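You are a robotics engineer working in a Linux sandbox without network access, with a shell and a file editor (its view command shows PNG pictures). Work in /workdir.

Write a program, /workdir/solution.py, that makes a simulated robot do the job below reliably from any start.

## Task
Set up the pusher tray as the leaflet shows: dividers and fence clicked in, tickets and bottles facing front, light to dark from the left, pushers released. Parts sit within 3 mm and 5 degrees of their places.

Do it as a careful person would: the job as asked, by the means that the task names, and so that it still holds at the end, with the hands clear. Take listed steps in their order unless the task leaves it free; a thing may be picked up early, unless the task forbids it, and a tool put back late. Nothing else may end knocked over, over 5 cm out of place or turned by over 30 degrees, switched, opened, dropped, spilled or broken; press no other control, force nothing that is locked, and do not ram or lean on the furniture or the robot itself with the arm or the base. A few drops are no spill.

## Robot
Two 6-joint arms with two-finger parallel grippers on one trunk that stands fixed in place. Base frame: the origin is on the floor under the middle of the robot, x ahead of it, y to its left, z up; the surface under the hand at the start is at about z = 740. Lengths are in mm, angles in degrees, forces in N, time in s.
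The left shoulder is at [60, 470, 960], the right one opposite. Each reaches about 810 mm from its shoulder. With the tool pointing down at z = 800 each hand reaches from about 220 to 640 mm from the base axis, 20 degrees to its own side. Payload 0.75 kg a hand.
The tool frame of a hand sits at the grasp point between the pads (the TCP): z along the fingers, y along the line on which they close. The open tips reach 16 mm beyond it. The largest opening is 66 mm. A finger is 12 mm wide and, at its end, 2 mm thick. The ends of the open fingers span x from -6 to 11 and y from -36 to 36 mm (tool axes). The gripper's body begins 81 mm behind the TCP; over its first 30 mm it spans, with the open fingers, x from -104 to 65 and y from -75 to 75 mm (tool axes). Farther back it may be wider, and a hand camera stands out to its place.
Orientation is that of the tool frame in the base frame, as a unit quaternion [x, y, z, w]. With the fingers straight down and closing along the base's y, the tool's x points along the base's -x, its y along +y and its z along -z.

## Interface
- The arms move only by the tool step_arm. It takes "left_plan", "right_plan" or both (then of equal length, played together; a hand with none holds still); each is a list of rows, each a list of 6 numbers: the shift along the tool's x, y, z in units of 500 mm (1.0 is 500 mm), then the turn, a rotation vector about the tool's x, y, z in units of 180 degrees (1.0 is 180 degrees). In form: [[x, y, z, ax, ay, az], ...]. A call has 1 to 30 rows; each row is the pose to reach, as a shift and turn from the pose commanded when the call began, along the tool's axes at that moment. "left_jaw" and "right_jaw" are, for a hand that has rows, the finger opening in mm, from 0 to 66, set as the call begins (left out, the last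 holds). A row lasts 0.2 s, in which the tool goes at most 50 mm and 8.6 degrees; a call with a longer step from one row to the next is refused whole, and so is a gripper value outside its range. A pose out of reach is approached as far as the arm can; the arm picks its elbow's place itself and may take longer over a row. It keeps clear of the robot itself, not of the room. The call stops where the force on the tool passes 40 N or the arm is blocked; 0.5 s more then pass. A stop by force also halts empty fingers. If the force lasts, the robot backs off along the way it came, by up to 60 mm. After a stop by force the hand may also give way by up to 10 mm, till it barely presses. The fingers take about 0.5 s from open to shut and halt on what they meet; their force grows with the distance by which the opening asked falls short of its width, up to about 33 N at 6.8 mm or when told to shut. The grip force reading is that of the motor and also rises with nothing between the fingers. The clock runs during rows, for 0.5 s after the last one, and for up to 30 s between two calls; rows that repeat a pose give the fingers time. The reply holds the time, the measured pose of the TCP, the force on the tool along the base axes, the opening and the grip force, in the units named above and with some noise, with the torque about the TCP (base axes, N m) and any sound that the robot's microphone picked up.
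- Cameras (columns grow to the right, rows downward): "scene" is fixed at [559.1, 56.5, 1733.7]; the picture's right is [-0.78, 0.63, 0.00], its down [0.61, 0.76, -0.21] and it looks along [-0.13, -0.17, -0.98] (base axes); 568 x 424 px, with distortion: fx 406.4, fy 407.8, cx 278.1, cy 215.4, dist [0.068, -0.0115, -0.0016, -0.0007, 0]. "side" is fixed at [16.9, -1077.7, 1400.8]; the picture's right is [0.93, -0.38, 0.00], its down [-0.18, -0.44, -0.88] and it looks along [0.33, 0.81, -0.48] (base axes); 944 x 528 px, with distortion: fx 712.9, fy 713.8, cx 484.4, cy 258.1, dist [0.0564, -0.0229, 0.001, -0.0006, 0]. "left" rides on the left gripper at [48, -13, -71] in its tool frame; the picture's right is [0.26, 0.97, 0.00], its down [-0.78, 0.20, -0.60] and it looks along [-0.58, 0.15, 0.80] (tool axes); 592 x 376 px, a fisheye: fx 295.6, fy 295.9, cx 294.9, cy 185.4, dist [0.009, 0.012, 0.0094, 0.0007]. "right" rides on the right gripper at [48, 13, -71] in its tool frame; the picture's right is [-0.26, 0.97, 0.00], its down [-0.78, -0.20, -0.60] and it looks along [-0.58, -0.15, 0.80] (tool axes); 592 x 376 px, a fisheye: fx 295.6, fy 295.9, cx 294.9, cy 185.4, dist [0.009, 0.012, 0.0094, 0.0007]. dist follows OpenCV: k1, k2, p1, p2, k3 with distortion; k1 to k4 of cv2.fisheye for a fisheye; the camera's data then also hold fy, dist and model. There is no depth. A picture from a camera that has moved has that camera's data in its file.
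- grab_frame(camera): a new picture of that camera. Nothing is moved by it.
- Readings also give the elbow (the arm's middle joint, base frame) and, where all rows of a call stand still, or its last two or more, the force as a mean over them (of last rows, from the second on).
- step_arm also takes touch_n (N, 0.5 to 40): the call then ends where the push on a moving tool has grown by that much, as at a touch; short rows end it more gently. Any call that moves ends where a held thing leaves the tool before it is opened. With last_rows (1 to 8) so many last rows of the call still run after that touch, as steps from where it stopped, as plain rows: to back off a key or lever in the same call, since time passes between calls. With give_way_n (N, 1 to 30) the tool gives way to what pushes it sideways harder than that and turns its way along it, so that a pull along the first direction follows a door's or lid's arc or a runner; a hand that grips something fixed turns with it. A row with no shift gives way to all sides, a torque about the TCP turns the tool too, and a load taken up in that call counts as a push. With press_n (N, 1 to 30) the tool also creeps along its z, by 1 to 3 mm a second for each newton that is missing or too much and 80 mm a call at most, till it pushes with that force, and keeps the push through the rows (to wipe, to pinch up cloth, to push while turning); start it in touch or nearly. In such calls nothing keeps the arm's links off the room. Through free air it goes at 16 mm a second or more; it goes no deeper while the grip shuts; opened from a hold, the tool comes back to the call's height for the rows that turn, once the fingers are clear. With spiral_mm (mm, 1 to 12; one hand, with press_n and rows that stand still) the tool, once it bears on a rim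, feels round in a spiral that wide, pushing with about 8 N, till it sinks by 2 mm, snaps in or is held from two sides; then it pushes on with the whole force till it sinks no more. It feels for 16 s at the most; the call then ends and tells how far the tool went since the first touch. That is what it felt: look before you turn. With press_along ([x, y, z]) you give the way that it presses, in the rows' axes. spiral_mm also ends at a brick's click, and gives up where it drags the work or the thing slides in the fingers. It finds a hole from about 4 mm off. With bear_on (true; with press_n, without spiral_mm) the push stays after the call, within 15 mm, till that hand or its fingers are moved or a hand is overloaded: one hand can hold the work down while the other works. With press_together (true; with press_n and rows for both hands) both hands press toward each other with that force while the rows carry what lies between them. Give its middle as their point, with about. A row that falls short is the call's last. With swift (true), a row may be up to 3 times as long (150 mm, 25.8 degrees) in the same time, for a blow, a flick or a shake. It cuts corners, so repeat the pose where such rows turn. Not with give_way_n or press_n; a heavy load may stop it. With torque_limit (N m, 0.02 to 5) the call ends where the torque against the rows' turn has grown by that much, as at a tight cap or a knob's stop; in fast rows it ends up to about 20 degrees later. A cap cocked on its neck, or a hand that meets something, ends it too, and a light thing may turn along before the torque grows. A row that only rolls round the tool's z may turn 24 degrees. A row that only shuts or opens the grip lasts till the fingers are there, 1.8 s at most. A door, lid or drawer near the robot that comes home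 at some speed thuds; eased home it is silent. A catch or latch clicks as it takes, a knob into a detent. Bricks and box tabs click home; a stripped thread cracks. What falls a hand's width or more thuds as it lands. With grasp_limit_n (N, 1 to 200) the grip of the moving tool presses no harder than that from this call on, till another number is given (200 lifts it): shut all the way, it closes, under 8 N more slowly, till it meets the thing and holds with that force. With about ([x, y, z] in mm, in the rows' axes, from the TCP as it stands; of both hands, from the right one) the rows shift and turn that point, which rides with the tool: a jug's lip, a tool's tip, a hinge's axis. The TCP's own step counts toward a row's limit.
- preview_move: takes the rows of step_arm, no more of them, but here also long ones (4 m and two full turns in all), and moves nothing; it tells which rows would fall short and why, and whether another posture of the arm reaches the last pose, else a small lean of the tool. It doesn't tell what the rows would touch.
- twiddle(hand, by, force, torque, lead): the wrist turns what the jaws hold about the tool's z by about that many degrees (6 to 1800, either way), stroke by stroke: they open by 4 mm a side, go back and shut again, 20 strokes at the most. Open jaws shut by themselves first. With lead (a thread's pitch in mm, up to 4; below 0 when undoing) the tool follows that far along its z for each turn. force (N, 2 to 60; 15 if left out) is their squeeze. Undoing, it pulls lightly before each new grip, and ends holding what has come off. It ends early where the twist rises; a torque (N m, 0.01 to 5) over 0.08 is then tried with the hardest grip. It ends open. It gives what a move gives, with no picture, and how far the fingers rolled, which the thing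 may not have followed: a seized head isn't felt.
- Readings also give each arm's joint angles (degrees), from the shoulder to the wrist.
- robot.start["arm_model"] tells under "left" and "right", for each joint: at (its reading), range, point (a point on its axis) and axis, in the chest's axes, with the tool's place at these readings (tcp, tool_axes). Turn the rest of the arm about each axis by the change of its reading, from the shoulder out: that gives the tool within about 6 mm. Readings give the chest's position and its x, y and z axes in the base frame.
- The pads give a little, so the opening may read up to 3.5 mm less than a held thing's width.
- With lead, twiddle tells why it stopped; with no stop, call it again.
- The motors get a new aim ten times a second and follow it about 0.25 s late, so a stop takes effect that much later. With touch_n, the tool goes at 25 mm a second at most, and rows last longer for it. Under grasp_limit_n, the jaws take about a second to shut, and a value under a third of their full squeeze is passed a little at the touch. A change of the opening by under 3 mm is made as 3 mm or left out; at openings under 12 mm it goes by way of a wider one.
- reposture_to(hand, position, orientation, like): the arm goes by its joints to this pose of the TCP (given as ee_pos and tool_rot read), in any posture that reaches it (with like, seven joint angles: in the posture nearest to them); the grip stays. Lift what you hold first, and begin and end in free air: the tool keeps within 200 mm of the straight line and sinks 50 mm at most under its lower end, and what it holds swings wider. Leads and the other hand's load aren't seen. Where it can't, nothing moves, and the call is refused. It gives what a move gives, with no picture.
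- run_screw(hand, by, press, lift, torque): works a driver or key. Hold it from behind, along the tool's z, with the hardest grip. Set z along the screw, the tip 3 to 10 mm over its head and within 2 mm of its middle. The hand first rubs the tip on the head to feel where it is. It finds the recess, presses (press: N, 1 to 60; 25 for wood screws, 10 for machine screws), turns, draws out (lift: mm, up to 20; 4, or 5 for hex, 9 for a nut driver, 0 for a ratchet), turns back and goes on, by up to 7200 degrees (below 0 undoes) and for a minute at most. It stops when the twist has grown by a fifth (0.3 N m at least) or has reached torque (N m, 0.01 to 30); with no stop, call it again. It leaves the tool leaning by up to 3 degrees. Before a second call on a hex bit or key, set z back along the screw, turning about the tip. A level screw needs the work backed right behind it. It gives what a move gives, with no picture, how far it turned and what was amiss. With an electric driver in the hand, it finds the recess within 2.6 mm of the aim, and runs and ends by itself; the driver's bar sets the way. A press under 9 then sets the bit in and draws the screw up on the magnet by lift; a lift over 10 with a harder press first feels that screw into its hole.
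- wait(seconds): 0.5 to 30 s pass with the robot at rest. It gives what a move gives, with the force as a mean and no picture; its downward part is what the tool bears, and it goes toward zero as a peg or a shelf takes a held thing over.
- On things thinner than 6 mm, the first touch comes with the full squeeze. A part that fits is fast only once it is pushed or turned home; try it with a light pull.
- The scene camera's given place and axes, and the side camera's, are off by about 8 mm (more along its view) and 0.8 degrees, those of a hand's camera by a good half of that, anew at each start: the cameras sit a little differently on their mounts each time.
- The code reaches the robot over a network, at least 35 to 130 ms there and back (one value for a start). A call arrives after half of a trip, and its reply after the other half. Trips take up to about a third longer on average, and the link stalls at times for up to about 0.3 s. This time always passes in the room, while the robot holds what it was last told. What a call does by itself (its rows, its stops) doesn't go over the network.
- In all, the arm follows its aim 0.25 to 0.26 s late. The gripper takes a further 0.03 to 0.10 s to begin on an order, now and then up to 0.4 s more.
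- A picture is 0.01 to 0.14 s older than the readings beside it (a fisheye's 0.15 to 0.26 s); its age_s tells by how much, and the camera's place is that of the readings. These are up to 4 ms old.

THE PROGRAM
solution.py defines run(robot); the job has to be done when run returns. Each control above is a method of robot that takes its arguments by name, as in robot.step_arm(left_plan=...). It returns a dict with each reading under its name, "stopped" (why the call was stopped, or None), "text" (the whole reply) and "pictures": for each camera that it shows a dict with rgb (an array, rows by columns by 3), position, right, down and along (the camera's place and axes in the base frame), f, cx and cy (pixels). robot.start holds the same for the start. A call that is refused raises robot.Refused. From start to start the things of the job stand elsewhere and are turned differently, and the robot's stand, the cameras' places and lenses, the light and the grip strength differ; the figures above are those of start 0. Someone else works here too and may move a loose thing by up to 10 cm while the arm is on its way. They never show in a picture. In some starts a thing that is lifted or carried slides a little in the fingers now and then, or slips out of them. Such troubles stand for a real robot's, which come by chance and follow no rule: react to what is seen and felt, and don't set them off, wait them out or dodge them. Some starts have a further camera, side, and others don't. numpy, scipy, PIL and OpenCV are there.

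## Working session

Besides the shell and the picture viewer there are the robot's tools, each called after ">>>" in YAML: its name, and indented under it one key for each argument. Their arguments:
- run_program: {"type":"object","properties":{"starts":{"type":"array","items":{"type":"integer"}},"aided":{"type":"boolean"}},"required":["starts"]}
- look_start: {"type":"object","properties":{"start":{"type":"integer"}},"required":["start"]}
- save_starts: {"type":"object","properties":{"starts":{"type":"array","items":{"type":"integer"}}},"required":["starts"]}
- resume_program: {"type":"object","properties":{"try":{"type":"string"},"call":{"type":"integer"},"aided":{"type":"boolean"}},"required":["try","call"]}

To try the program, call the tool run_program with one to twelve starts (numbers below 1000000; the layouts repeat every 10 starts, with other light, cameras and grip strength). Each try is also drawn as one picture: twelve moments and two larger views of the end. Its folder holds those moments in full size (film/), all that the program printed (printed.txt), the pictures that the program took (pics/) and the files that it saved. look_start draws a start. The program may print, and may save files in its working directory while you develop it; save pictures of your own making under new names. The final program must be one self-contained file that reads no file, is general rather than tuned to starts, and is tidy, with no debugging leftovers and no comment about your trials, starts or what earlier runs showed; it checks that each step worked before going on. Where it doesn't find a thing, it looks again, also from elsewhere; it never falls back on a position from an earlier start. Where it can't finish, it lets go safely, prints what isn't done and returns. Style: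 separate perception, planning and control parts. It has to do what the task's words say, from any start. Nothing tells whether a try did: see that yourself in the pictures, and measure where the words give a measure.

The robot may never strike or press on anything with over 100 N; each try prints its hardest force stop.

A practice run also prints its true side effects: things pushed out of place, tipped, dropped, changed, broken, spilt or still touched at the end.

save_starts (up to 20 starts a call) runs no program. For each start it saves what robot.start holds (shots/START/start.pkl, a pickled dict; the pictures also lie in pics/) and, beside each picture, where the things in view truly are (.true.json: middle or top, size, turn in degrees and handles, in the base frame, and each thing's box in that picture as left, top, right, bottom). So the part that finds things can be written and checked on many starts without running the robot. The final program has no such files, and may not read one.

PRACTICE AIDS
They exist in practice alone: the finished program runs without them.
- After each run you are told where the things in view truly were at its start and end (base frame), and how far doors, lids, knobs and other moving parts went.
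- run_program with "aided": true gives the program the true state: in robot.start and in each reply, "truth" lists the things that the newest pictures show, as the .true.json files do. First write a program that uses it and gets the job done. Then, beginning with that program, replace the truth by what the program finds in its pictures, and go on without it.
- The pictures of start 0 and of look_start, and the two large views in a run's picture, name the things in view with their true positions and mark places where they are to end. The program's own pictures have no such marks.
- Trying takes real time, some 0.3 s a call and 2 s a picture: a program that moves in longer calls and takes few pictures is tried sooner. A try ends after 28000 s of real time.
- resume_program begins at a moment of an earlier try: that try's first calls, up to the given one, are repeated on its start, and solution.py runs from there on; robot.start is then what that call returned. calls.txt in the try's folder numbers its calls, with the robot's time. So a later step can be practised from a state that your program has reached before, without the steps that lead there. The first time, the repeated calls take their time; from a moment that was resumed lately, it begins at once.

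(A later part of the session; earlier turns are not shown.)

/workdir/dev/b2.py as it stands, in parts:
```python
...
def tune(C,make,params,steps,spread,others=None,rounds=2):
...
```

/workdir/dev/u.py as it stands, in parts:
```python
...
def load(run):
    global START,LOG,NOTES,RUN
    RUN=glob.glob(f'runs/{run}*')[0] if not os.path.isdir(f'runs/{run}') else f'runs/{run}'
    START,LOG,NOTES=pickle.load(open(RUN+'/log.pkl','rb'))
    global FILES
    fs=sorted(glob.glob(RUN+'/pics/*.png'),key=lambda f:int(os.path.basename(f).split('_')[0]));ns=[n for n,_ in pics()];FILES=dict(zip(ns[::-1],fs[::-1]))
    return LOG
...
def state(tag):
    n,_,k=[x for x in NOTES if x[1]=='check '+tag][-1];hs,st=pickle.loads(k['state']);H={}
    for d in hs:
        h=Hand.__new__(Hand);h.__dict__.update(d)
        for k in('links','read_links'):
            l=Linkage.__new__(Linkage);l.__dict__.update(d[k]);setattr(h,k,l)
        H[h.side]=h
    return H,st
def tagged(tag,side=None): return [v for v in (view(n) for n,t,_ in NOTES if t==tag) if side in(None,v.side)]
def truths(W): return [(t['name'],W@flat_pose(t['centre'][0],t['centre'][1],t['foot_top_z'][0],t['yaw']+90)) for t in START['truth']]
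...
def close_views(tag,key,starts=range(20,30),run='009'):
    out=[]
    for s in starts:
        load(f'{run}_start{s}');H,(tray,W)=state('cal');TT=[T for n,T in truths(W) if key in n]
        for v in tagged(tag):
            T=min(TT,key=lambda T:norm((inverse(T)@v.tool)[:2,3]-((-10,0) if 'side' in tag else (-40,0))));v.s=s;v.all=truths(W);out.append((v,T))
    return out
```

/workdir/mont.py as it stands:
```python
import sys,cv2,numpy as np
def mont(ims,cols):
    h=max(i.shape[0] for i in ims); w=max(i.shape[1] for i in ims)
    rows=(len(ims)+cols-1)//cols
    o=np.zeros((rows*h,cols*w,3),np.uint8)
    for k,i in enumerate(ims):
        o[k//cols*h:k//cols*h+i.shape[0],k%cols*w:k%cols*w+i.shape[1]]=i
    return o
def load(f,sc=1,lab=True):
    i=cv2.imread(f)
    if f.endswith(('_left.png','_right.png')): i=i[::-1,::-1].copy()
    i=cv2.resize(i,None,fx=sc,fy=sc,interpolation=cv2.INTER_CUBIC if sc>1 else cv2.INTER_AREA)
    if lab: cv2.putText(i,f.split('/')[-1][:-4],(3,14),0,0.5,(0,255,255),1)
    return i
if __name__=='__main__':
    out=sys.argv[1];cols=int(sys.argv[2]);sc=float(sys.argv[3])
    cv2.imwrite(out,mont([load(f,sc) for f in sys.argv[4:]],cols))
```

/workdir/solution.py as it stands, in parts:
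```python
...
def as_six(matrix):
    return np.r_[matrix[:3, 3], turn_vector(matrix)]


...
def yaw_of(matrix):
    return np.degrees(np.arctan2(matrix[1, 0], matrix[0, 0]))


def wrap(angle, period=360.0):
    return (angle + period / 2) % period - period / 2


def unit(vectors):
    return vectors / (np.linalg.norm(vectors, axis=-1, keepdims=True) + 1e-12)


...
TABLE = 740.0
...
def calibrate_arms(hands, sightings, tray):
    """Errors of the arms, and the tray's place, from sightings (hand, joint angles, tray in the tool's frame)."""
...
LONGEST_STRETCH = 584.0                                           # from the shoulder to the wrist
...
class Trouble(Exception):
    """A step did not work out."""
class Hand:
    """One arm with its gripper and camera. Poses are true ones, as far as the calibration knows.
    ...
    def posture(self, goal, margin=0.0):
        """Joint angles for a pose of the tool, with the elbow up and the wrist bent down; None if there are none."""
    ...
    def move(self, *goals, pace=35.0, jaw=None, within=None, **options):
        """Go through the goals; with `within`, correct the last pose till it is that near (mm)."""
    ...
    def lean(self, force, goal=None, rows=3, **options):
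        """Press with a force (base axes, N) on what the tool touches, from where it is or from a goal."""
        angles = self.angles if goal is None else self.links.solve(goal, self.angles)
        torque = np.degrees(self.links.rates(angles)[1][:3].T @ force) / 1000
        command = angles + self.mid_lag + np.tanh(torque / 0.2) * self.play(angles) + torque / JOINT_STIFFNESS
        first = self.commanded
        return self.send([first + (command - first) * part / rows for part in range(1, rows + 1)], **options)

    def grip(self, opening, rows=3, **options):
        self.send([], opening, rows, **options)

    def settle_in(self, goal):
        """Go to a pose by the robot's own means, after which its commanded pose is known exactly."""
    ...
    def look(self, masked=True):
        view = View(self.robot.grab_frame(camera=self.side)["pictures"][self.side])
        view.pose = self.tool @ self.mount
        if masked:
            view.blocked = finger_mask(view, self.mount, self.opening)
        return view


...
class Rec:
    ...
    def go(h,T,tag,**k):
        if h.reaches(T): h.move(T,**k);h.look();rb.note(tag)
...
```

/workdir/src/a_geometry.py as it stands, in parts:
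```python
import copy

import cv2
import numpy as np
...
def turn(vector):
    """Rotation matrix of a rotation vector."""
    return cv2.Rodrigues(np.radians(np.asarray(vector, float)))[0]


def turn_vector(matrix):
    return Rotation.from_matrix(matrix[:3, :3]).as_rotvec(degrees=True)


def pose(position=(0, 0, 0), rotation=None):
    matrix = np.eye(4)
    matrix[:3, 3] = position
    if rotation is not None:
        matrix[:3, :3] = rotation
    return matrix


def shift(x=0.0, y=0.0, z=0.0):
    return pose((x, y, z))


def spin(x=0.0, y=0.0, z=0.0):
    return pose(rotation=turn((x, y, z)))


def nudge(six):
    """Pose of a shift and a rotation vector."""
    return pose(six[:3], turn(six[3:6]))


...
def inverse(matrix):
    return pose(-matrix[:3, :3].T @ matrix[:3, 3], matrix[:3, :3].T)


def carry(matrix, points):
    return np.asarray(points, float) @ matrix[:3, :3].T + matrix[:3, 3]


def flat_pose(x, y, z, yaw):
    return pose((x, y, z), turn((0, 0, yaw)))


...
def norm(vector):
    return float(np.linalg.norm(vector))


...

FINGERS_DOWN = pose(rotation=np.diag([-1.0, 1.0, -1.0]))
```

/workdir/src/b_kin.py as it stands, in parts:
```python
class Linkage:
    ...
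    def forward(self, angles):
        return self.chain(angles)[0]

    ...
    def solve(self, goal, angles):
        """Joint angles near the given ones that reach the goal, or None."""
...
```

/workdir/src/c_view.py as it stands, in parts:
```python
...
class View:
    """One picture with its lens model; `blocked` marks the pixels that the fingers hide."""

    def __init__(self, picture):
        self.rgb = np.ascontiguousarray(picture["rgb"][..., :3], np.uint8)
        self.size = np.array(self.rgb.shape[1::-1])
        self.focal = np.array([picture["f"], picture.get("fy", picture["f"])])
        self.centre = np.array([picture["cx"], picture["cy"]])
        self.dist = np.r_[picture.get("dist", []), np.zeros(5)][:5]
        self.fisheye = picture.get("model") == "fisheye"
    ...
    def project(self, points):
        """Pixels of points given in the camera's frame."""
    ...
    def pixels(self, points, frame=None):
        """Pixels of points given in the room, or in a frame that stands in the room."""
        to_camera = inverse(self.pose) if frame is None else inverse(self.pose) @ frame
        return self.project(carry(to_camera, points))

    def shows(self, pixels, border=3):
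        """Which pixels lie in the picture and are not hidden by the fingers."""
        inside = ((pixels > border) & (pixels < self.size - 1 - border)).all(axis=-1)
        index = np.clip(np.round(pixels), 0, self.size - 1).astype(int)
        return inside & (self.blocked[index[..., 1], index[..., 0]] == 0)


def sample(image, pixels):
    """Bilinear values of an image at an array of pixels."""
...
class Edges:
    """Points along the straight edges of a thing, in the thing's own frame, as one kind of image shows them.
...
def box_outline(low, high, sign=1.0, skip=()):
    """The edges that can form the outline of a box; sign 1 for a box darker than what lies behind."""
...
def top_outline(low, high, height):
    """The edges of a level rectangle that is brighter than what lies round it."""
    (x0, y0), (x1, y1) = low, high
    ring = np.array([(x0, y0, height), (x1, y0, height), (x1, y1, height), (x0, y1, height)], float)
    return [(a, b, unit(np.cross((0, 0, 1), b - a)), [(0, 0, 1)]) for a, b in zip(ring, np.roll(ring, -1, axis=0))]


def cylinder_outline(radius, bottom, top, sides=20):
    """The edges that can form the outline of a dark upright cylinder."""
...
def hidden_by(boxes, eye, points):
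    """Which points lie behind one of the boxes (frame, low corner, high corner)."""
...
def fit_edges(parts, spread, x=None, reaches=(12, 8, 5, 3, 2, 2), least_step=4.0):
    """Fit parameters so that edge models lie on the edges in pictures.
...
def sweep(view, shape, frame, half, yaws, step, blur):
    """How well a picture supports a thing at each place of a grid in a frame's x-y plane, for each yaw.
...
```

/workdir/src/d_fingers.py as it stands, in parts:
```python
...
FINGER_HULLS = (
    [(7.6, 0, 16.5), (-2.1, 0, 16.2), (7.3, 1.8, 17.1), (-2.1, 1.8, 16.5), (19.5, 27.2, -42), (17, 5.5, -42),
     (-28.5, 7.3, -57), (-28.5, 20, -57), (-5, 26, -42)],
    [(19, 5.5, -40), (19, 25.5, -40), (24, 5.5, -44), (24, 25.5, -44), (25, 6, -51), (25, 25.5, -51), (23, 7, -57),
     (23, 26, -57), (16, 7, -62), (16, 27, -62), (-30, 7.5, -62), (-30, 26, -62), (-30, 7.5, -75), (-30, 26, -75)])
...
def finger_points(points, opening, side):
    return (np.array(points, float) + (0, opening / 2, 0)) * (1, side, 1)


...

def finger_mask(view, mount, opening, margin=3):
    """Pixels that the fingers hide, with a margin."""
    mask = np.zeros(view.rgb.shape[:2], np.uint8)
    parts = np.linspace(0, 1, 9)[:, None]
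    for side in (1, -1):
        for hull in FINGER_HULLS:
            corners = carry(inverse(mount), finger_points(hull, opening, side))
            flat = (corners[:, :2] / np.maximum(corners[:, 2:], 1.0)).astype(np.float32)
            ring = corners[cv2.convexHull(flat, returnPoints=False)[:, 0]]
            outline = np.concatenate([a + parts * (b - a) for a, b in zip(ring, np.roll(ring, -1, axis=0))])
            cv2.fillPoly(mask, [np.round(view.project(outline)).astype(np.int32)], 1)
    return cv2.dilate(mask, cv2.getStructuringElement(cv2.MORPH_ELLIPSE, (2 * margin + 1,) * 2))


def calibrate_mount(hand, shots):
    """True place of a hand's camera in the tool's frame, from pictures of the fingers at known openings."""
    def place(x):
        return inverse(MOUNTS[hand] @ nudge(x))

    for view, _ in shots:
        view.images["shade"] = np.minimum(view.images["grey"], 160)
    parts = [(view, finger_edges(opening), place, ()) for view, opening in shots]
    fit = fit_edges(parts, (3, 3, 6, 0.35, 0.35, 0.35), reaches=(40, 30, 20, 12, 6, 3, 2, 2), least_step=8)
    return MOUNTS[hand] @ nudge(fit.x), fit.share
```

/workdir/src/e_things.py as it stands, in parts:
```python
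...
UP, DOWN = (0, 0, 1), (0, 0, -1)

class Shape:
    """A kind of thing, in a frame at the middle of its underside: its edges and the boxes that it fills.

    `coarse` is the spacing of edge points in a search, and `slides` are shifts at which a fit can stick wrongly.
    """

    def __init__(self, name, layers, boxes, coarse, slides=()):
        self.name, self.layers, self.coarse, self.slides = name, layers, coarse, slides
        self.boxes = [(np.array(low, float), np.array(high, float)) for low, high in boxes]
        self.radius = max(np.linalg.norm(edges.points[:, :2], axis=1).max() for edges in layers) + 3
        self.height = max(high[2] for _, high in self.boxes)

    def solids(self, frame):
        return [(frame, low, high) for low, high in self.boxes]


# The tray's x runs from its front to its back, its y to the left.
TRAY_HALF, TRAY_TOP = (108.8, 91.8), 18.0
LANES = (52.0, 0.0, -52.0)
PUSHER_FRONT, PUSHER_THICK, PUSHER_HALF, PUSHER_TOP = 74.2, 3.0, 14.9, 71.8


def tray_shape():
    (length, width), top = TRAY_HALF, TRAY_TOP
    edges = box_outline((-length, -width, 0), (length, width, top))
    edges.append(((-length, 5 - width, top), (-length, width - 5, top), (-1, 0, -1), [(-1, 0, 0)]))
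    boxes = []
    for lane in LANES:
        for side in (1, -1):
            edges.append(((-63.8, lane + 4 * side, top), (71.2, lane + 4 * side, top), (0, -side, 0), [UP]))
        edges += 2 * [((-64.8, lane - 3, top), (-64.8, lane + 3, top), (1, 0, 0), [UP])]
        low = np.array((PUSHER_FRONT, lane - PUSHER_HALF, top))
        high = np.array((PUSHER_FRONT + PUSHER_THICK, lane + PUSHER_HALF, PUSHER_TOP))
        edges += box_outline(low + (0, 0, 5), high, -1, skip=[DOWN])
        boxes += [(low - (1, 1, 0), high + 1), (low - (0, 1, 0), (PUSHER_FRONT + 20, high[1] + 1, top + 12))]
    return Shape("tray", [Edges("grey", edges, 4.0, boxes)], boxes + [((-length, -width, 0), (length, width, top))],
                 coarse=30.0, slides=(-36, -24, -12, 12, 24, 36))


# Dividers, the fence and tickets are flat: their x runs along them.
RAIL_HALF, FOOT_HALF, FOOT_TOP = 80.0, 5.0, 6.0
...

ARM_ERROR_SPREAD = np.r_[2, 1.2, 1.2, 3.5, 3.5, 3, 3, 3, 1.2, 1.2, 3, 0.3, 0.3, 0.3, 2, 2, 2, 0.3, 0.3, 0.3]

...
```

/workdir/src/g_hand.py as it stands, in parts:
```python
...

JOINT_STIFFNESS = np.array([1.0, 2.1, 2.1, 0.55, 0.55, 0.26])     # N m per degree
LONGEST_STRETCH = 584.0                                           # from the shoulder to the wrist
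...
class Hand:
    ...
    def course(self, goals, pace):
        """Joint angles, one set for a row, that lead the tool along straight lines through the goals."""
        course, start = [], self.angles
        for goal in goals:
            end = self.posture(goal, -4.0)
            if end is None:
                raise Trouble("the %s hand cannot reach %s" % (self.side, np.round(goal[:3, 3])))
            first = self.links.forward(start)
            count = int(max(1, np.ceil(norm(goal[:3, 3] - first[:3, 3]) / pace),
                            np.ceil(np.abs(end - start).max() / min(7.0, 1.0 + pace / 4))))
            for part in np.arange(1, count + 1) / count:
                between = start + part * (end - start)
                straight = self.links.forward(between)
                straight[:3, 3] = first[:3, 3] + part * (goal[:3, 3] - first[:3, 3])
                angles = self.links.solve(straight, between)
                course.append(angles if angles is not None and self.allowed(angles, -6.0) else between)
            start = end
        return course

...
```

View /workdir/v/a.png

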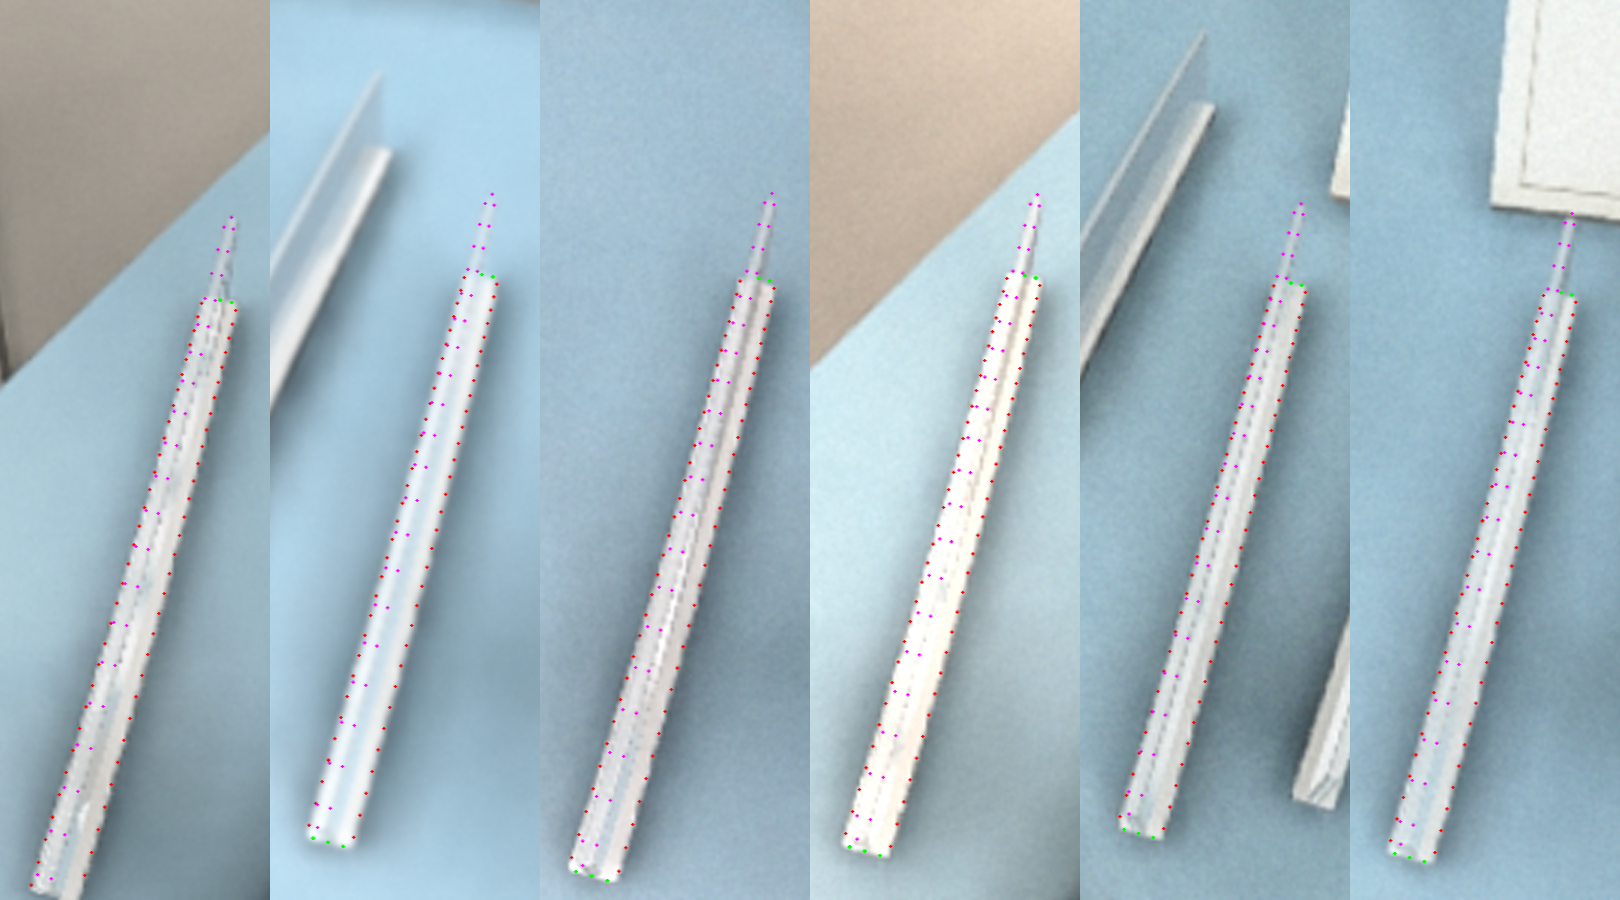

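```bash
cd /workdir && git init -q 2>/dev/null; mv src/g_hand.py src/h_hand.py; python3 - <<'E'
s=open('src/e_things.py').read()
a=s.index('class Shape:');b=s.index('ARM_ERROR_SPREAD =')
new='''class Shape:
    """A kind of thing, in a frame at the middle of its underside: its edges and the boxes that it fills.

    The first `clear` boxes are see-through. `coarse` is the spacing of edge points in a search,
    and `slides` are shifts along x at which a fit can stick wrongly.
    """

    def __init__(self, name, layers, boxes, coarse, clear=0, slides=()):
        self.name, self.layers, self.coarse, self.clear, self.slides = name, layers, coarse, clear, slides
        self.boxes = [(np.array(low, float), np.array(high, float)) for low, high in boxes]
        self.low = np.min([low for low, _ in self.boxes], axis=0)
        self.high = np.max([high for _, high in self.boxes], axis=0)
        self.radius = max(np.linalg.norm(edges.points[:, :2], axis=1).max() for edges in layers) + 3
        self.skin = np.concatenate([hull_points(box_corners(low, high)) for low, high in self.boxes])

    def solids(self, frame):
        return [(frame, low, high) for low, high in self.boxes]

    def screens(self, frame):
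        return self.solids(frame)[self.clear:]


# The tray's x runs from its front to its back, its y to the left.
TRAY_HALF, TRAY_TOP = (108.8, 91.8), 18.0
LANES = (52.0, 0.0, -52.0)
PUSHER_PARKED, PUSHER_THICK, PUSHER_HALF, PUSHER_TOP = 74.2, 3.0, 14.9, 53.8


def pusher_shape(x=0.0, y=0.0, z=0.0):
    """A pusher's plate and the spring behind it; the frame lies at the foot of the plate's face."""
    at = np.array([x, y, z])
    low, high = at + (0, -PUSHER_HALF, 0), at + (PUSHER_THICK, PUSHER_HALF, PUSHER_TOP)
    boxes = [(low - (1, 1, 0), high + 1), (low - (0, 1, 0), at + (20, PUSHER_HALF + 1, 12))]
    return Shape("pusher", [Edges("grey", box_outline(low + (0, 0, 5), high, -1, skip=[DOWN]), 2.0)], boxes, 10.0)


def tray_shape(parked):
    """The tray, with the pushers of the given lanes drawn back."""
    (length, width), top = TRAY_HALF, TRAY_TOP
    edges = box_outline((-length, -width, 0), (length, width, top))
    edges.append(((-length, 5 - width, top), (-length, width - 5, top), (-1, 0, -1), [(-1, 0, 0)]))
    boxes = []
    for lane in LANES:
        for side in (1, -1):
            edges.append(((-63.8, lane + 4 * side, top), (71.2, lane + 4 * side, top), (0, -side, 0), [UP]))
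        edges += 2 * [((-64.8, lane - 3, top), (-64.8, lane + 3, top), (1, 0, 0), [UP])]
    for lane in parked:
        pusher = pusher_shape(PUSHER_PARKED, lane, top)
        edges += pusher.layers[0].listed
        boxes += pusher.boxes
    return Shape("tray", [Edges("grey", edges, 4.0, boxes)], boxes + [((-length, -width, 0), (length, width, top))],
                 coarse=30.0, slides=(-36, -24, -12, 12, 24, 36))


# Dividers, the fence and tickets are flat: their x runs along them.
FOOT_HALF, FOOT_TOP = 4.85, 5.5


def rail_shape(name, length, top, rim_low=None):
    """A clear blade on a white foot; with `rim_low`, it has a red rim from there up."""
    foot = (-length / 2, -FOOT_HALF, 0), (length / 2, FOOT_HALF, FOOT_TOP)
    sides = top_outline(foot[0][:2], foot[1][:2], FOOT_TOP)
    rim = (-length / 2, -1.3, rim_low or top - 1), (length / 2, 1.3, top)
    layers = [Edges("pale", sides[0::2], 5.0, [rim]), Edges("pale", 3 * sides[1::2], 3.0, [rim])]
    if rim_low:
        layers.append(Edges("red", box_outline(*rim, -1), 4.0))
    else:
        layers.append(Edges("pale", top_outline(rim[0][:2], rim[1][:2], top), 8.0))
    return Shape(name, layers, [((-length / 2, -1.3, 0), rim[1]), foot, rim], 20.0, clear=1, slides=(-14, -7, 7, 14))


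def ticket_shape(length=42.0, half=1.6, top=41.0, label_top=29.5, sunk=17.0):
    """A coloured plate with a white label on the face that looks along its -y."""
    edges = box_outline((-length / 2, -half, sunk), (length / 2, half, top), -1, skip=[DOWN])
    edges.append(((3 - length / 2, -half, label_top), (length / 2 - 3, -half, label_top), UP, [(0, -1, 0)]))
    return Shape("ticket", [Edges("warm", edges, 2.0)], [((-length / 2, -half, 0), (length / 2, half, top))], 9.0)


# A bottle's front looks along its -x.
BOTTLE_HALF, BOTTLE_SHOULDER = (12.3, 22.1), 60.5
CAP_RADIUS, CAP_BOTTOM, CAP_TOP = 10.8, 63.0, 92.5


def bottle_shape():
    body = (-BOTTLE_HALF[0], -BOTTLE_HALF[1], 0), (BOTTLE_HALF[0], BOTTLE_HALF[1], BOTTLE_SHOULDER)
    cap = (-CAP_RADIUS, -CAP_RADIUS, BOTTLE_SHOULDER), (CAP_RADIUS, CAP_RADIUS, CAP_TOP)
    return Shape("bottle", [Edges("warm", box_outline(*body, -1), 3.0, [cap]),
                            Edges("pale", cylinder_outline(CAP_RADIUS, CAP_BOTTOM, CAP_TOP), 3.0)], [body, cap], 20.0)


TRAY, PUSHER, TICKET, BOTTLE = tray_shape(LANES), pusher_shape(), ticket_shape(), bottle_shape()
DIVIDER, FENCE = rail_shape("divider", 160.0, 38.0), rail_shape("fence", 158.0, 48.5, 44.5)


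# ======================================================================================
# Perception: finding and measuring things
# ======================================================================================

def locate(views, shape, guess, spread, boxes=(), reach=8, about=None):
    """Fit a thing's pose in the room to pictures.

    `spread` is the doubt of the guess along and about the thing's own axes, or those of the frame `about`.
    """
    pivot = guess if about is None else about
    own = inverse(pivot) @ guess
    boxes = [(inverse(guess) @ frame, low, high) for frame, low, high in boxes]
    parts = [(view, edges, lambda x, placed=inverse(view.pose) @ pivot: placed @ nudge(x) @ own, boxes)
             for view in views for edges in shape.layers]
    reaches = [value for value in (20, 16, 12, 8, 5, 3) if value <= reach] + [2, 2]
    best = first = fit_edges(parts, spread, None, reaches)
    for slide in shape.slides if first.share < 0.93 and about is None else ():
        if abs(first.x[0] + slide) < 4 * spread[0]:
            fit = fit_edges(parts, spread, first.x + (slide, 0, 0, 0, 0, 0), reaches[-5:])
            best = fit if fit.share > best.share + 0.01 else best
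    best.pose = pivot @ nudge(best.x) @ own
    return best


def likely_places(views, shape, frame, half, yaws, most, step=3.0, blur=1.8, taken=()):
    """The best supported poses of a thing about a frame, with their support, best first.

    Its middle keeps clear of the places that are `taken`, given as (shape, pose).
    """
    sweeps = [sweep(view, shape, frame, half, yaws, step, blur) for view in views]
    xs, ys = sweeps[0][:2]
    support, count = (sum(each[i] for each in sweeps) for i in (2, 3))
    score = support / (count + 0.3 * count.max() / len(views) + 1)
    best, turned = score.max(axis=0), score.argmax(axis=0)
    grid = carry(frame, np.stack(np.meshgrid(xs, ys, [0], indexing="ij"), -1)[:, :, 0])

    def strike_out(other, place):
        best[(np.abs(carry(inverse(place), grid)[..., :2]) < other.high[:2] + 9).all(axis=-1)] = -1

    for other, place in taken:
        strike_out(other, place)
    places = []
    for _ in range(most):
        i, j = np.unravel_index(best.argmax(), best.shape)
        places.append((frame @ flat_pose(xs[i], ys[j], 0, yaws[turned[i, j]]), float(best[i, j])))
        strike_out(shape, places[-1][0])
    return places


'''
open('src/e_things.py','w').write(s[:a]+new+s[b:])
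s=open('src/a_geometry.py').read()
s=s.replace('''FINGERS_DOWN = pose(rotation=np.diag([-1.0, 1.0, -1.0]))
''','''def box_corners(low, high):
    return np.array(list(itertools.product(*zip(low, high))), float)


def hull_points(corners, spacing=6.0):
    """Points along the lines between all corners of a convex body, thinned out to about the given spacing."""
    corners = np.asarray(corners, float)
    points = np.concatenate([corners] + [np.linspace(a, b, 2 + int(2 * norm(b - a) / spacing))
                                         for a, b in itertools.combinations(corners, 2)])
    first = np.unique(np.round(points / spacing), axis=0, return_index=True)[1]
    return points[np.union1d(first, np.arange(len(corners)))]


def between(first, last, part):
    """The pose at a part of the way from one pose to another."""
    rotation = first[:3, :3] @ turn(part * turn_vector(inverse(first) @ last))
    return pose(first[:3, 3] + part * (last[:3, 3] - first[:3, 3]), rotation)


FINGERS_DOWN = pose(rotation=np.diag([-1.0, 1.0, -1.0]))


def pointing(x, y, z, heading=0.0, pitch=0.0):
    """Pose of a tool whose fingers point down and, by the pitch, ahead along the heading."""
    return shift(x, y, z) @ spin(z=heading) @ spin(y=-pitch) @ FINGERS_DOWN
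''').replace('import copy\n','import copy\nimport itertools\n')
open('src/a_geometry.py','w').write(s)
s=open('src/h_hand.py').read()
s=s.replace('between = start + part','midway = start + part').replace('forward(between)','forward(midway)').replace('solve(straight, between)','solve(straight, midway)').replace('else between)','else midway)')
s=s.replace("np.array([1.0, 2.1, 2.1, 0.55, 0.55, 0.26]) ","np.array([1.8, 3.8, 3.8, 1.0, 1.0, 0.47])  ")
open('src/h_hand.py','w').write(s)
E
cat > dev/b9.py <<'E'
__name__='x';exec(open('/workdir/dev/b2.py').read())
C=[(v,T@spin(z=-90)) for v,T in close_views('ticket','ticket')+close_views('ticket side','ticket')]
tune(C,lambda:ticket_shape(LN,HF,TP,LT,SK),dict(LN=42,HF=1.6,TP=41,LT=29.5,SK=17),dict(LT=1,TP=.6,LN=.6,HF=.2,SK=4),(3,3,1.5,1,.4,2))
for s in range(20,30):
    load(f'009_start{s}');H,(tray,W)=state('cal');TT=truths(W)
    for key,side,pts in(('bottle','right',[(x,y,60.5) for x in(-6,0,6) for y in(-17,17)]),('ticket','left',[(y,x,z) for x in(-12,-4,4,12) for y,z in((0,41),(-1.6,36))])):
        out={}
        for n,T in TT:
            if key in n:
                vals=[]
                for v in tagged('survey',side):
                    P=carry(T,pts);px=v.pixels(P);ok=v.shows(px)&~hidden_by([b for m,t in TT if 'bottle' in m for b in BOTTLE.solids(t)],v.pose[:3,3],P)
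                    vals+=list(sample(v.images['grey'],px)[ok])
                out.setdefault([k for k in('ivory','tan','cocoa') if k in n][0],[]).append(int(np.median(vals)))
        print(s,out,end=' ')
    print()
E
time python3 dev/b9.py
```

```text
{'LN': 42, 'HF': 1.6, 'TP': 41, 'LT': 29.5, 'SK': 17} (np.float64(0.5591170942234023), array([ 0.46, -0.05, -0.19, -0.04,  0.  ,  0.1 ]), array([0.78, 0.7 , 0.32, 0.08, 0.02, 0.35]))
{'LN': 42, 'HF': 1.6, 'TP': 41, 'LT': 27.5, 'SK': 25} (np.float64(0.8057881285133739), array([ 0.45,  0.16, -0.2 , -0.06,  0.  ,  0.07]), array([0.6 , 1.02, 0.53, 0.28, 0.02, 0.35]))
{'LN': 41.7, 'HF': 1.7, 'TP': 41, 'LT': 27.5, 'SK': 27.0} (np.float64(0.848308819186012), array([ 0.47,  0.06, -0.11, -0.06,  0.01,  0.11]), array([0.61, 1.02, 0.44, 0.37, 0.02, 0.34]))
20 {'ivory': [150, 204, 183], 'tan': [134, 129, 153], 'cocoa': [96, 74, 80]} 20 {'ivory': [238], 'tan': [180], 'cocoa': [128]} 
21 {'ivory': [183, 221, 212], 'tan': [150, 148, 172], 'cocoa': [98, 90, 103]} 21 {'ivory': [237], 'tan': [191], 'cocoa': [140]} 
22 {'ivory': [223, 222, 219], 'tan': [131, 139, 153], 'cocoa': [86, 85, 95]} 22 {'ivory': [225], 'tan': [203], 'cocoa': [137]} 
23 {'ivory': [165, 207, 191], 'tan': [144, 146, 162], 'cocoa': [79, 94, 87]} 23 {'ivory': [201], 'tan': [190], 'cocoa': [113]} 
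24 {'ivory': [178, 236, 220], 'tan': [163, 153, 177], 'cocoa': [109, 93, 91]} 24 {'ivory': [196], 'tan': [183], 'cocoa': [127]} 
25 {'ivory': [168, 206, 197], 'tan': [150, 138, 159], 'cocoa': [89, 95, 75]} 25 {'ivory': [246], 'tan': [201], 'cocoa': [151]} 
26 {'ivory': [172, 218, 204], 'tan': [155, 136, 163], 'cocoa': [99, 84, 93]} 26 {'ivory': [210], 'tan': [186], 'cocoa': [129]} 
27 {'ivory': [201, 236, 230], 'tan': [154, 153, 179], 'cocoa': [117, 100, 99]} 27 {'ivory': [200], 'tan': [183], 'cocoa': [130]} 
28 {'ivory': [188, 231, 220], 'tan': [150, 141, 161], 'cocoa': [103, 92, 91]} 28 {'ivory': [228], 'tan': [192], 'cocoa': [141]} 
29 {'ivory': [163, 217, 195], 'tan': [134, 125, 161], 'cocoa': [93, 83, 82]} 29 {'ivory': [223], 'tan': [205], 'cocoa': [132]} 
real	0m17.445s
user	0m16.892s
sys	0m0.628s
```

```bash
cd /workdir && sed -i 's/def ticket_shape(length=42.0, half=1.6, top=41.0, label_top=29.5, sunk=17.0)/def ticket_shape(length=41.8, half=1.7, top=41.0, label_top=27.5)/; s/box_outline((-length \/ 2, -half, sunk), (length \/ 2, half, top), -1, skip=\[DOWN\])/box_outline((-length \/ 2, -half, label_top), (length \/ 2, half, top), -1, skip=[DOWN])/' src/e_things.py && cat > dev/b9.py <<'E'
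exec(open('/workdir/dev/u.py').read())
for s in range(20,30):
    load(f'009_start{s}');H,(tray,W)=state('cal');TT=truths(W)
    for key,side,pts in(('bottle','right',[(x,y,60.5) for x in(-6,0,6) for y in(-17,17)]),('ticket','left',[(y,x,z) for x in(-12,-4,4,12) for y,z in((0,41),(-1.6,36),(1.6,36))])):
        out={}
        V=tagged('survey',side)
        for n,T in TT:
            if key in n:
                vals=[]
                for v in V:
                    if key=='ticket':T=locate([v],TICKET,T@spin(z=-90),(2,2,1,.3,.3,1),reach=3).pose@spin(z=90)
                    P=carry(T,pts);px=v.pixels(P);ok=v.shows(px)&~hidden_by([b for m,t in TT if 'bottle' in m for b in BOTTLE.solids(t)],v.pose[:3,3],P)
                    vals+=list(sample(v.smooth,px)[ok])
                vals=np.array(vals)
                out.setdefault([k for k in('ivory','tan','cocoa') if k in n][0],[]).append('%d/%.2f'%(np.median(vals[:,0]),np.median(vals[:,2]/vals[:,0])))
        print(s,*[k[0]+':'+' '.join(v) for k,v in out.items()],end=' ')
    print()
E
time python3 dev/b9.py
```

```text
20 i:177/0.69 228/0.76 214/0.70 t:187/0.45 179/0.45 211/0.48 c:130/0.51 107/0.50 111/0.54 20 i:244/0.91 t:205/0.60 c:144/0.66 
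21 i:218/0.69 253/0.74 244/0.71 t:209/0.46 206/0.45 236/0.46 c:130/0.54 127/0.50 134/0.57 21 i:244/0.92 t:233/0.61 c:170/0.67 
22 i:249/0.75 246/0.78 253/0.74 t:186/0.45 196/0.46 210/0.46 c:116/0.53 119/0.52 129/0.53 22 i:240/0.91 t:200/0.62 c:173/0.65 
23 i:196/0.69 236/0.74 224/0.70 t:202/0.45 201/0.46 218/0.46 c:109/0.52 123/0.53 117/0.56 23 i:246/0.87 t:245/0.53 c:155/0.65 
24 i:211/0.69 254/0.85 253/0.74 t:224/0.47 209/0.48 241/0.47 c:146/0.53 128/0.51 125/0.53 24 i:201/0.91 t:239/0.68 c:157/0.73 
25 i:195/0.71 233/0.76 226/0.72 t:205/0.45 190/0.46 219/0.47 c:116/0.57 123/0.54 100/0.59 25 i:250/0.90 t:221/0.61 c:188/0.64 
26 i:206/0.67 248/0.75 238/0.71 t:218/0.44 189/0.44 220/0.45 c:132/0.50 115/0.48 129/0.46 26 i:192/0.86 t:222/0.62 c:141/0.64 
27 i:236/0.73 253/0.83 253/0.79 t:212/0.47 212/0.48 243/0.49 c:157/0.54 136/0.53 128/0.55 27 i:235/0.89 t:225/0.64 c:167/0.69 
28 i:213/0.76 241/0.83 239/0.81 t:197/0.48 188/0.50 218/0.49 c:137/0.51 122/0.56 112/0.64 28 i:237/0.96 t:218/0.66 c:163/0.70 
29 i:189/0.73 224/0.80 218/0.78 t:186/0.48 171/0.46 214/0.51 c:120/0.57 110/0.60 109/0.55 29 i:249/0.88 t:250/0.60 c:174/0.64 
real	0m2.966s
user	0m3.008s
sys	0m0.136s
```

```bash
cd /workdir && cat > src/f_scene.py <<'E'


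# ======================================================================================
# Perception: what is known of the table
# ======================================================================================

SHADES = ("ivory", "tan", "cocoa")
COUNTS = {FENCE: 1, BOTTLE: 9, DIVIDER: 4, TICKET: 3}
# For a search: the height of a kind over the table, the step between its yaws, and the least support.
SEARCHES = {FENCE: (0.0, 3, 0.3), BOTTLE: (0.0, 12, 0.26), DIVIDER: (0.0, 3, 0.22), TICKET: (5.0, 10, 0.26)}
COLOUR_SPOTS = {BOTTLE: [(x, y, BOTTLE_SHOULDER) for x in (-6, 0, 6) for y in (-17, 17)],
                TICKET: [(x, y, z) for x in (-12, -4, 4, 12) for y, z in ((0, 41), (-1.7, 35), (1.7, 35))]}
TABLE_SOLID = (shift(z=TABLE), np.array([-2000.0, -2000.0, -100.0]), np.array([2000.0, 2000.0, 0.0]))


class Thing:
    """A part to be put in. `slot` is set once it is in its place."""

    def __init__(self, shape, place):
        self.shape, self.pose = shape, place
        self.shade = self.slot = None

    def __str__(self):
        return self.shape.name if self.shade is None else self.shade + " " + self.shape.name


class Scene:
    """The tray and the parts, as last seen."""

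    def __init__(self, tray):
        self.tray, self.things = tray, []
        self.parked, self.tray_shape = list(LANES), TRAY

    def solids(self, without=None):
        """All boxes that a hand or its load must not meet."""
        return [TABLE_SOLID] + self.tray_shape.solids(self.tray) + [
            box for thing in self.things if thing is not without for box in thing.shape.solids(thing.pose)]

    def screens(self, without=None):
        """All boxes that can hide something."""
        return self.tray_shape.screens(self.tray)[:-1] + [
            box for thing in self.things if thing is not without for box in thing.shape.screens(thing.pose)]

    def loose(self, shape=None):
        return [thing for thing in self.things if thing.slot is None and shape in (None, thing.shape)]

    def measure(self, views, thing, spread, reach=8, guess=None):
        guess = thing.pose if guess is None else guess
        return locate(views, thing.shape, guess, spread, self.screens(thing), reach)

    def measure_tray(self, views, guess=None):
        boxes = [box for thing in self.things for box in thing.shape.screens(thing.pose)]
        return locate(views, self.tray_shape, self.tray if guess is None else guess, (3, 3, 2, 0.5, 0.5, 0.7), boxes)

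    def search(self, views, shape, centre, half, most, without=None):
        """Poses at which things of a kind stand that are not known yet, with their support."""
        height, step, least = SEARCHES[shape]
        taken = [(TRAY, self.tray)] + [(thing.shape, thing.pose) for thing in self.things if thing is not without]
        places = likely_places(views, shape, shift(*centre, TABLE + height), half, np.arange(-180, 0, step),
                               most, taken=taken)
        return [(upright(locate(views, shape, place, (5, 5, 1, 0.5, 0.5, 4), reach=5).pose, TABLE + height), support)
                for place, support in places if support > least]

    def take_stock(self, sweeps):
        """Find all parts in sets of pictures, each given with the middle and half size of what it shows."""
        self.things = []
        for shape, count in COUNTS.items():
            found = [each for views, centre, half in sweeps for each in self.search(views, shape, centre, half, count)]
            kept = []
            for place, _ in sorted(found, key=lambda each: -each[1]):
                if len(kept) < count and all(norm((place - other.pose)[:2, 3]) > 20 for other in kept):
                    kept.append(Thing(shape, place))
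            self.things += kept
        views = [view for each, _, _ in sweeps for view in each]
        for thing in self.things:
            if thing.shape is BOTTLE and thing.pose[0, 0] < 0:
                thing.pose = thing.pose @ spin(z=180)
            thing.pose = upright(self.measure(views, thing, (3, 3, 1, 0.5, 0.5, 3), 5).pose, thing.pose[2, 3])
        return [shape.name for shape, count in COUNTS.items() if len(self.loose(shape)) < count]

    def colour(self, views, thing):
        """The red of a thing's plain colour, and its blue as a share of that."""
        spots, values = carry(thing.pose, COLOUR_SPOTS[thing.shape]), []
        for view in views:
            fit = self.measure([view], thing, (2, 2, 1, 0.3, 0.3, 1), 3)
            if fit.share > 0.4:
                pixels = view.pixels(COLOUR_SPOTS[thing.shape], fit.pose)
                hidden = hidden_by(self.screens(thing) + thing.shape.screens(thing.pose), view.pose[:3, 3], spots)
                values += list(sample(view.smooth, pixels)[view.shows(pixels) & ~hidden])
        if not values:
            return None
        red, _, blue = np.array(values).T
        return np.median(red), np.median(blue / (red + 1))

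    def sort_shades(self, views):
        """Name the shades: the palest third is ivory, and the brighter half of the rest is tan."""
        for shape in COLOUR_SPOTS:
            colours = {thing: self.colour(views, thing) for thing in self.loose(shape)}
            if None in colours.values():
                return False
            third = len(colours) // 3
            ranked = sorted(colours, key=lambda thing: -colours[thing][0] * colours[thing][1] ** 2)
            ranked[third:] = sorted(ranked[third:], key=lambda thing: -colours[thing][0])
            for rank, thing in enumerate(ranked):
                thing.shade = SHADES[rank // third]
        return True


def upright(place, height):
    return flat_pose(place[0, 3], place[1, 3], height, yaw_of(place))
E
cat > src/g_plan.py <<'E'


# ======================================================================================
# Planning: places in the tray, grasps and routes
# ======================================================================================

class Slot:
    """A place in the tray's frame. A part is lowered into it from the height `rim`, `behind` mm behind it."""

    def __init__(self, name, shape, place, shade=None, rim=TRAY_TOP, behind=0.0):
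        self.name, self.shape, self.place, self.shade, self.rim, self.behind = name, shape, place, shade, rim, behind

    def hover(self, over=8.0):
        """Shift from the place to where the part hangs before it is lowered."""
        return shift(self.behind, 0, self.rim + over - self.place[2, 3])


GROOVE_FLOOR, TICKET_FLOOR = 12.0, 8.0
ROWS = (-61.0, -33.0, -5.0)
DIVIDER_SLOTS = [Slot("divider %d" % (i + 1), DIVIDER, shift(17, y, GROOVE_FLOOR))
                 for i, y in enumerate((78, 26, -26, -78))]
FENCE_SLOT = Slot("fence", FENCE, flat_pose(-77.3, 0, GROOVE_FLOOR, -90))
TICKET_SLOTS = [Slot(shade + " ticket", TICKET, flat_pose(-99.3, lane, TICKET_FLOOR, -90), shade)
                for shade, lane in zip(SHADES, LANES)]
BOTTLE_SLOTS = [Slot("%s bottle %d" % (shade, i + 1), BOTTLE, shift(row, lane, TRAY_TOP), shade, 50.0, 14.0)
                for i, row in enumerate(ROWS) for shade, lane in zip(SHADES, LANES)]
# In the leaflet's order. The dividers go in from the right, so that the left grooves can serve for a change of hands.
SLOTS = DIVIDER_SLOTS[::-1] + [FENCE_SLOT] + TICKET_SLOTS[::-1] + BOTTLE_SLOTS
STOPOVERS = DIVIDER_SLOTS + TICKET_SLOTS + [Slot("lane", BOTTLE, shift(42, lane, TRAY_TOP), rim=50.0) for lane in LANES]

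# Height of the grasp point on each kind, and the opening of the fingers on the way to it and from it.
GRASP_HEIGHT = {DIVIDER: 36.0, FENCE: 45.0, TICKET: 43.0, BOTTLE: 93.0}
JAW = {DIVIDER: 18.0, FENCE: 18.0, TICKET: 14.0, BOTTLE: 36.0}
WIDE = 66.0
BODY_POINTS = np.concatenate([hull_points(box_corners(*box), 14.0) for box in (
    ((-36, -75, -111), (36, 75, -81)), ((36, -26, -92), (66, 26, -65)), ((-125, -45, -150), (-30, 45, -105)))])
FINGER_POINTS = np.concatenate([hull_points(hull, 5.0) for hull in FINGER_HULLS])


def gripper_points(opening):
    """Points on the fingers, the gripper's body, its camera and its bracket, in the tool's frame."""
    return np.concatenate([BODY_POINTS] + [finger_points(FINGER_POINTS, opening, side) for side in (1, -1)])


def clearance(points, solids, enough=30.0):
    """The least distance of points from boxes, or less than zero if they are inside one."""
    least, floor = enough, points[:, 2].min()
    for frame, low, high in solids:
        if floor - (frame[2, 3] + np.maximum(frame[2, :3] * low, frame[2, :3] * high).sum()) < least:
            local = (points - frame[:3, 3]) @ frame[:3, :3]
            beyond = np.maximum(low - local, local - high)
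            distance = np.linalg.norm(np.maximum(beyond, 0), axis=1) + np.minimum(beyond.max(axis=1), 0)
            least = min(least, distance.min())
    return least


def leg_clearance(first, last, points, solids):
    count = 2 + int(norm((last - first)[:3, 3]) / 12 + norm(turn_vector(inverse(first) @ last)) / 6)
    return clearance(np.concatenate([carry(between(first, last, part), points)
                                     for part in np.linspace(0, 1, count)]), solids)


def heading_of(tool):
    """The way that the camera looks out from under the gripper."""
    return np.degrees(np.arctan2(-tool[0, 1], tool[1, 1]))


def pitch_of(tool):
    return np.degrees(np.arctan2(tool[2, 0], -tool[2, 2]))


def grasp_choices(shape):
    """Poses of the tool in a thing's frame, each with a cost."""
    height = GRASP_HEIGHT[shape]
    for pitch in range(0, 50, 5):
        cost = (pitch / 30) ** 2
        if shape is BOTTLE:
            for heading in range(-180, 180, 10):
                yield cost + (heading / 25) ** 2, pointing(0, 0, height, heading, pitch)
        else:
            for heading in (0, 180):
                for along in (0,) if shape is TICKET else (0, -10, -20, -30, 10, 20):
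                    yield cost + (along / 12) ** 2, spin(z=heading) @ pointing(along, 0, height, 0, pitch)


def strain(hand, tool):
    """A cost that grows as the arm nears its full stretch or the hand turns back on it; None beyond that."""
    toward = tool[:3, 3] - hand.links.shoulder
    twist = abs(wrap(heading_of(tool) - np.degrees(np.arctan2(toward[1], toward[0]))))
    stretch = hand.links.stretch(shift(z=35) @ tool)
    if twist > 140 or stretch > LONGEST_STRETCH + 10:
        return None
    return (max(stretch - 540, 0) / 25) ** 2 + (twist / 110) ** 4


def crowding(room):
    """A cost for the room that is left round the gripper."""
    return (max(9 - room, 0) / 4) ** 2 + 20 * (room < 1)


class Transfer:
    """A hand takes a thing by a grasp to a slot; `place` is its pose there, in the tray's frame."""

    def __init__(self, cost, hand, thing, grasp, slot, place):
        self.cost, self.hand, self.thing, self.grasp, self.slot, self.place = cost, hand, thing, grasp, slot, place


def direct_transfer(hands, scene, thing, start, slot):
    """The best way for one hand to take a thing from a pose to a slot, or None."""
    places = [slot.place] + [slot.place @ spin(z=180)] * (thing.shape in (DIVIDER, FENCE))
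    options = []
    for hand, place, (cost, grasp) in itertools.product(hands, places, grasp_choices(thing.shape)):
        strains = [strain(hand, end @ grasp) for end in (start, scene.tray @ place)]
        if None not in strains:
            options.append(Transfer(cost + sum(strains), hand, thing, grasp, slot, place))
    solids, points, best = scene.solids(thing), gripper_points(JAW[thing.shape]), None
    for option in sorted(options, key=lambda each: each.cost):
        if best and option.cost > best.cost:
            break
        ends = [start @ option.grasp, scene.tray @ option.place @ option.grasp]
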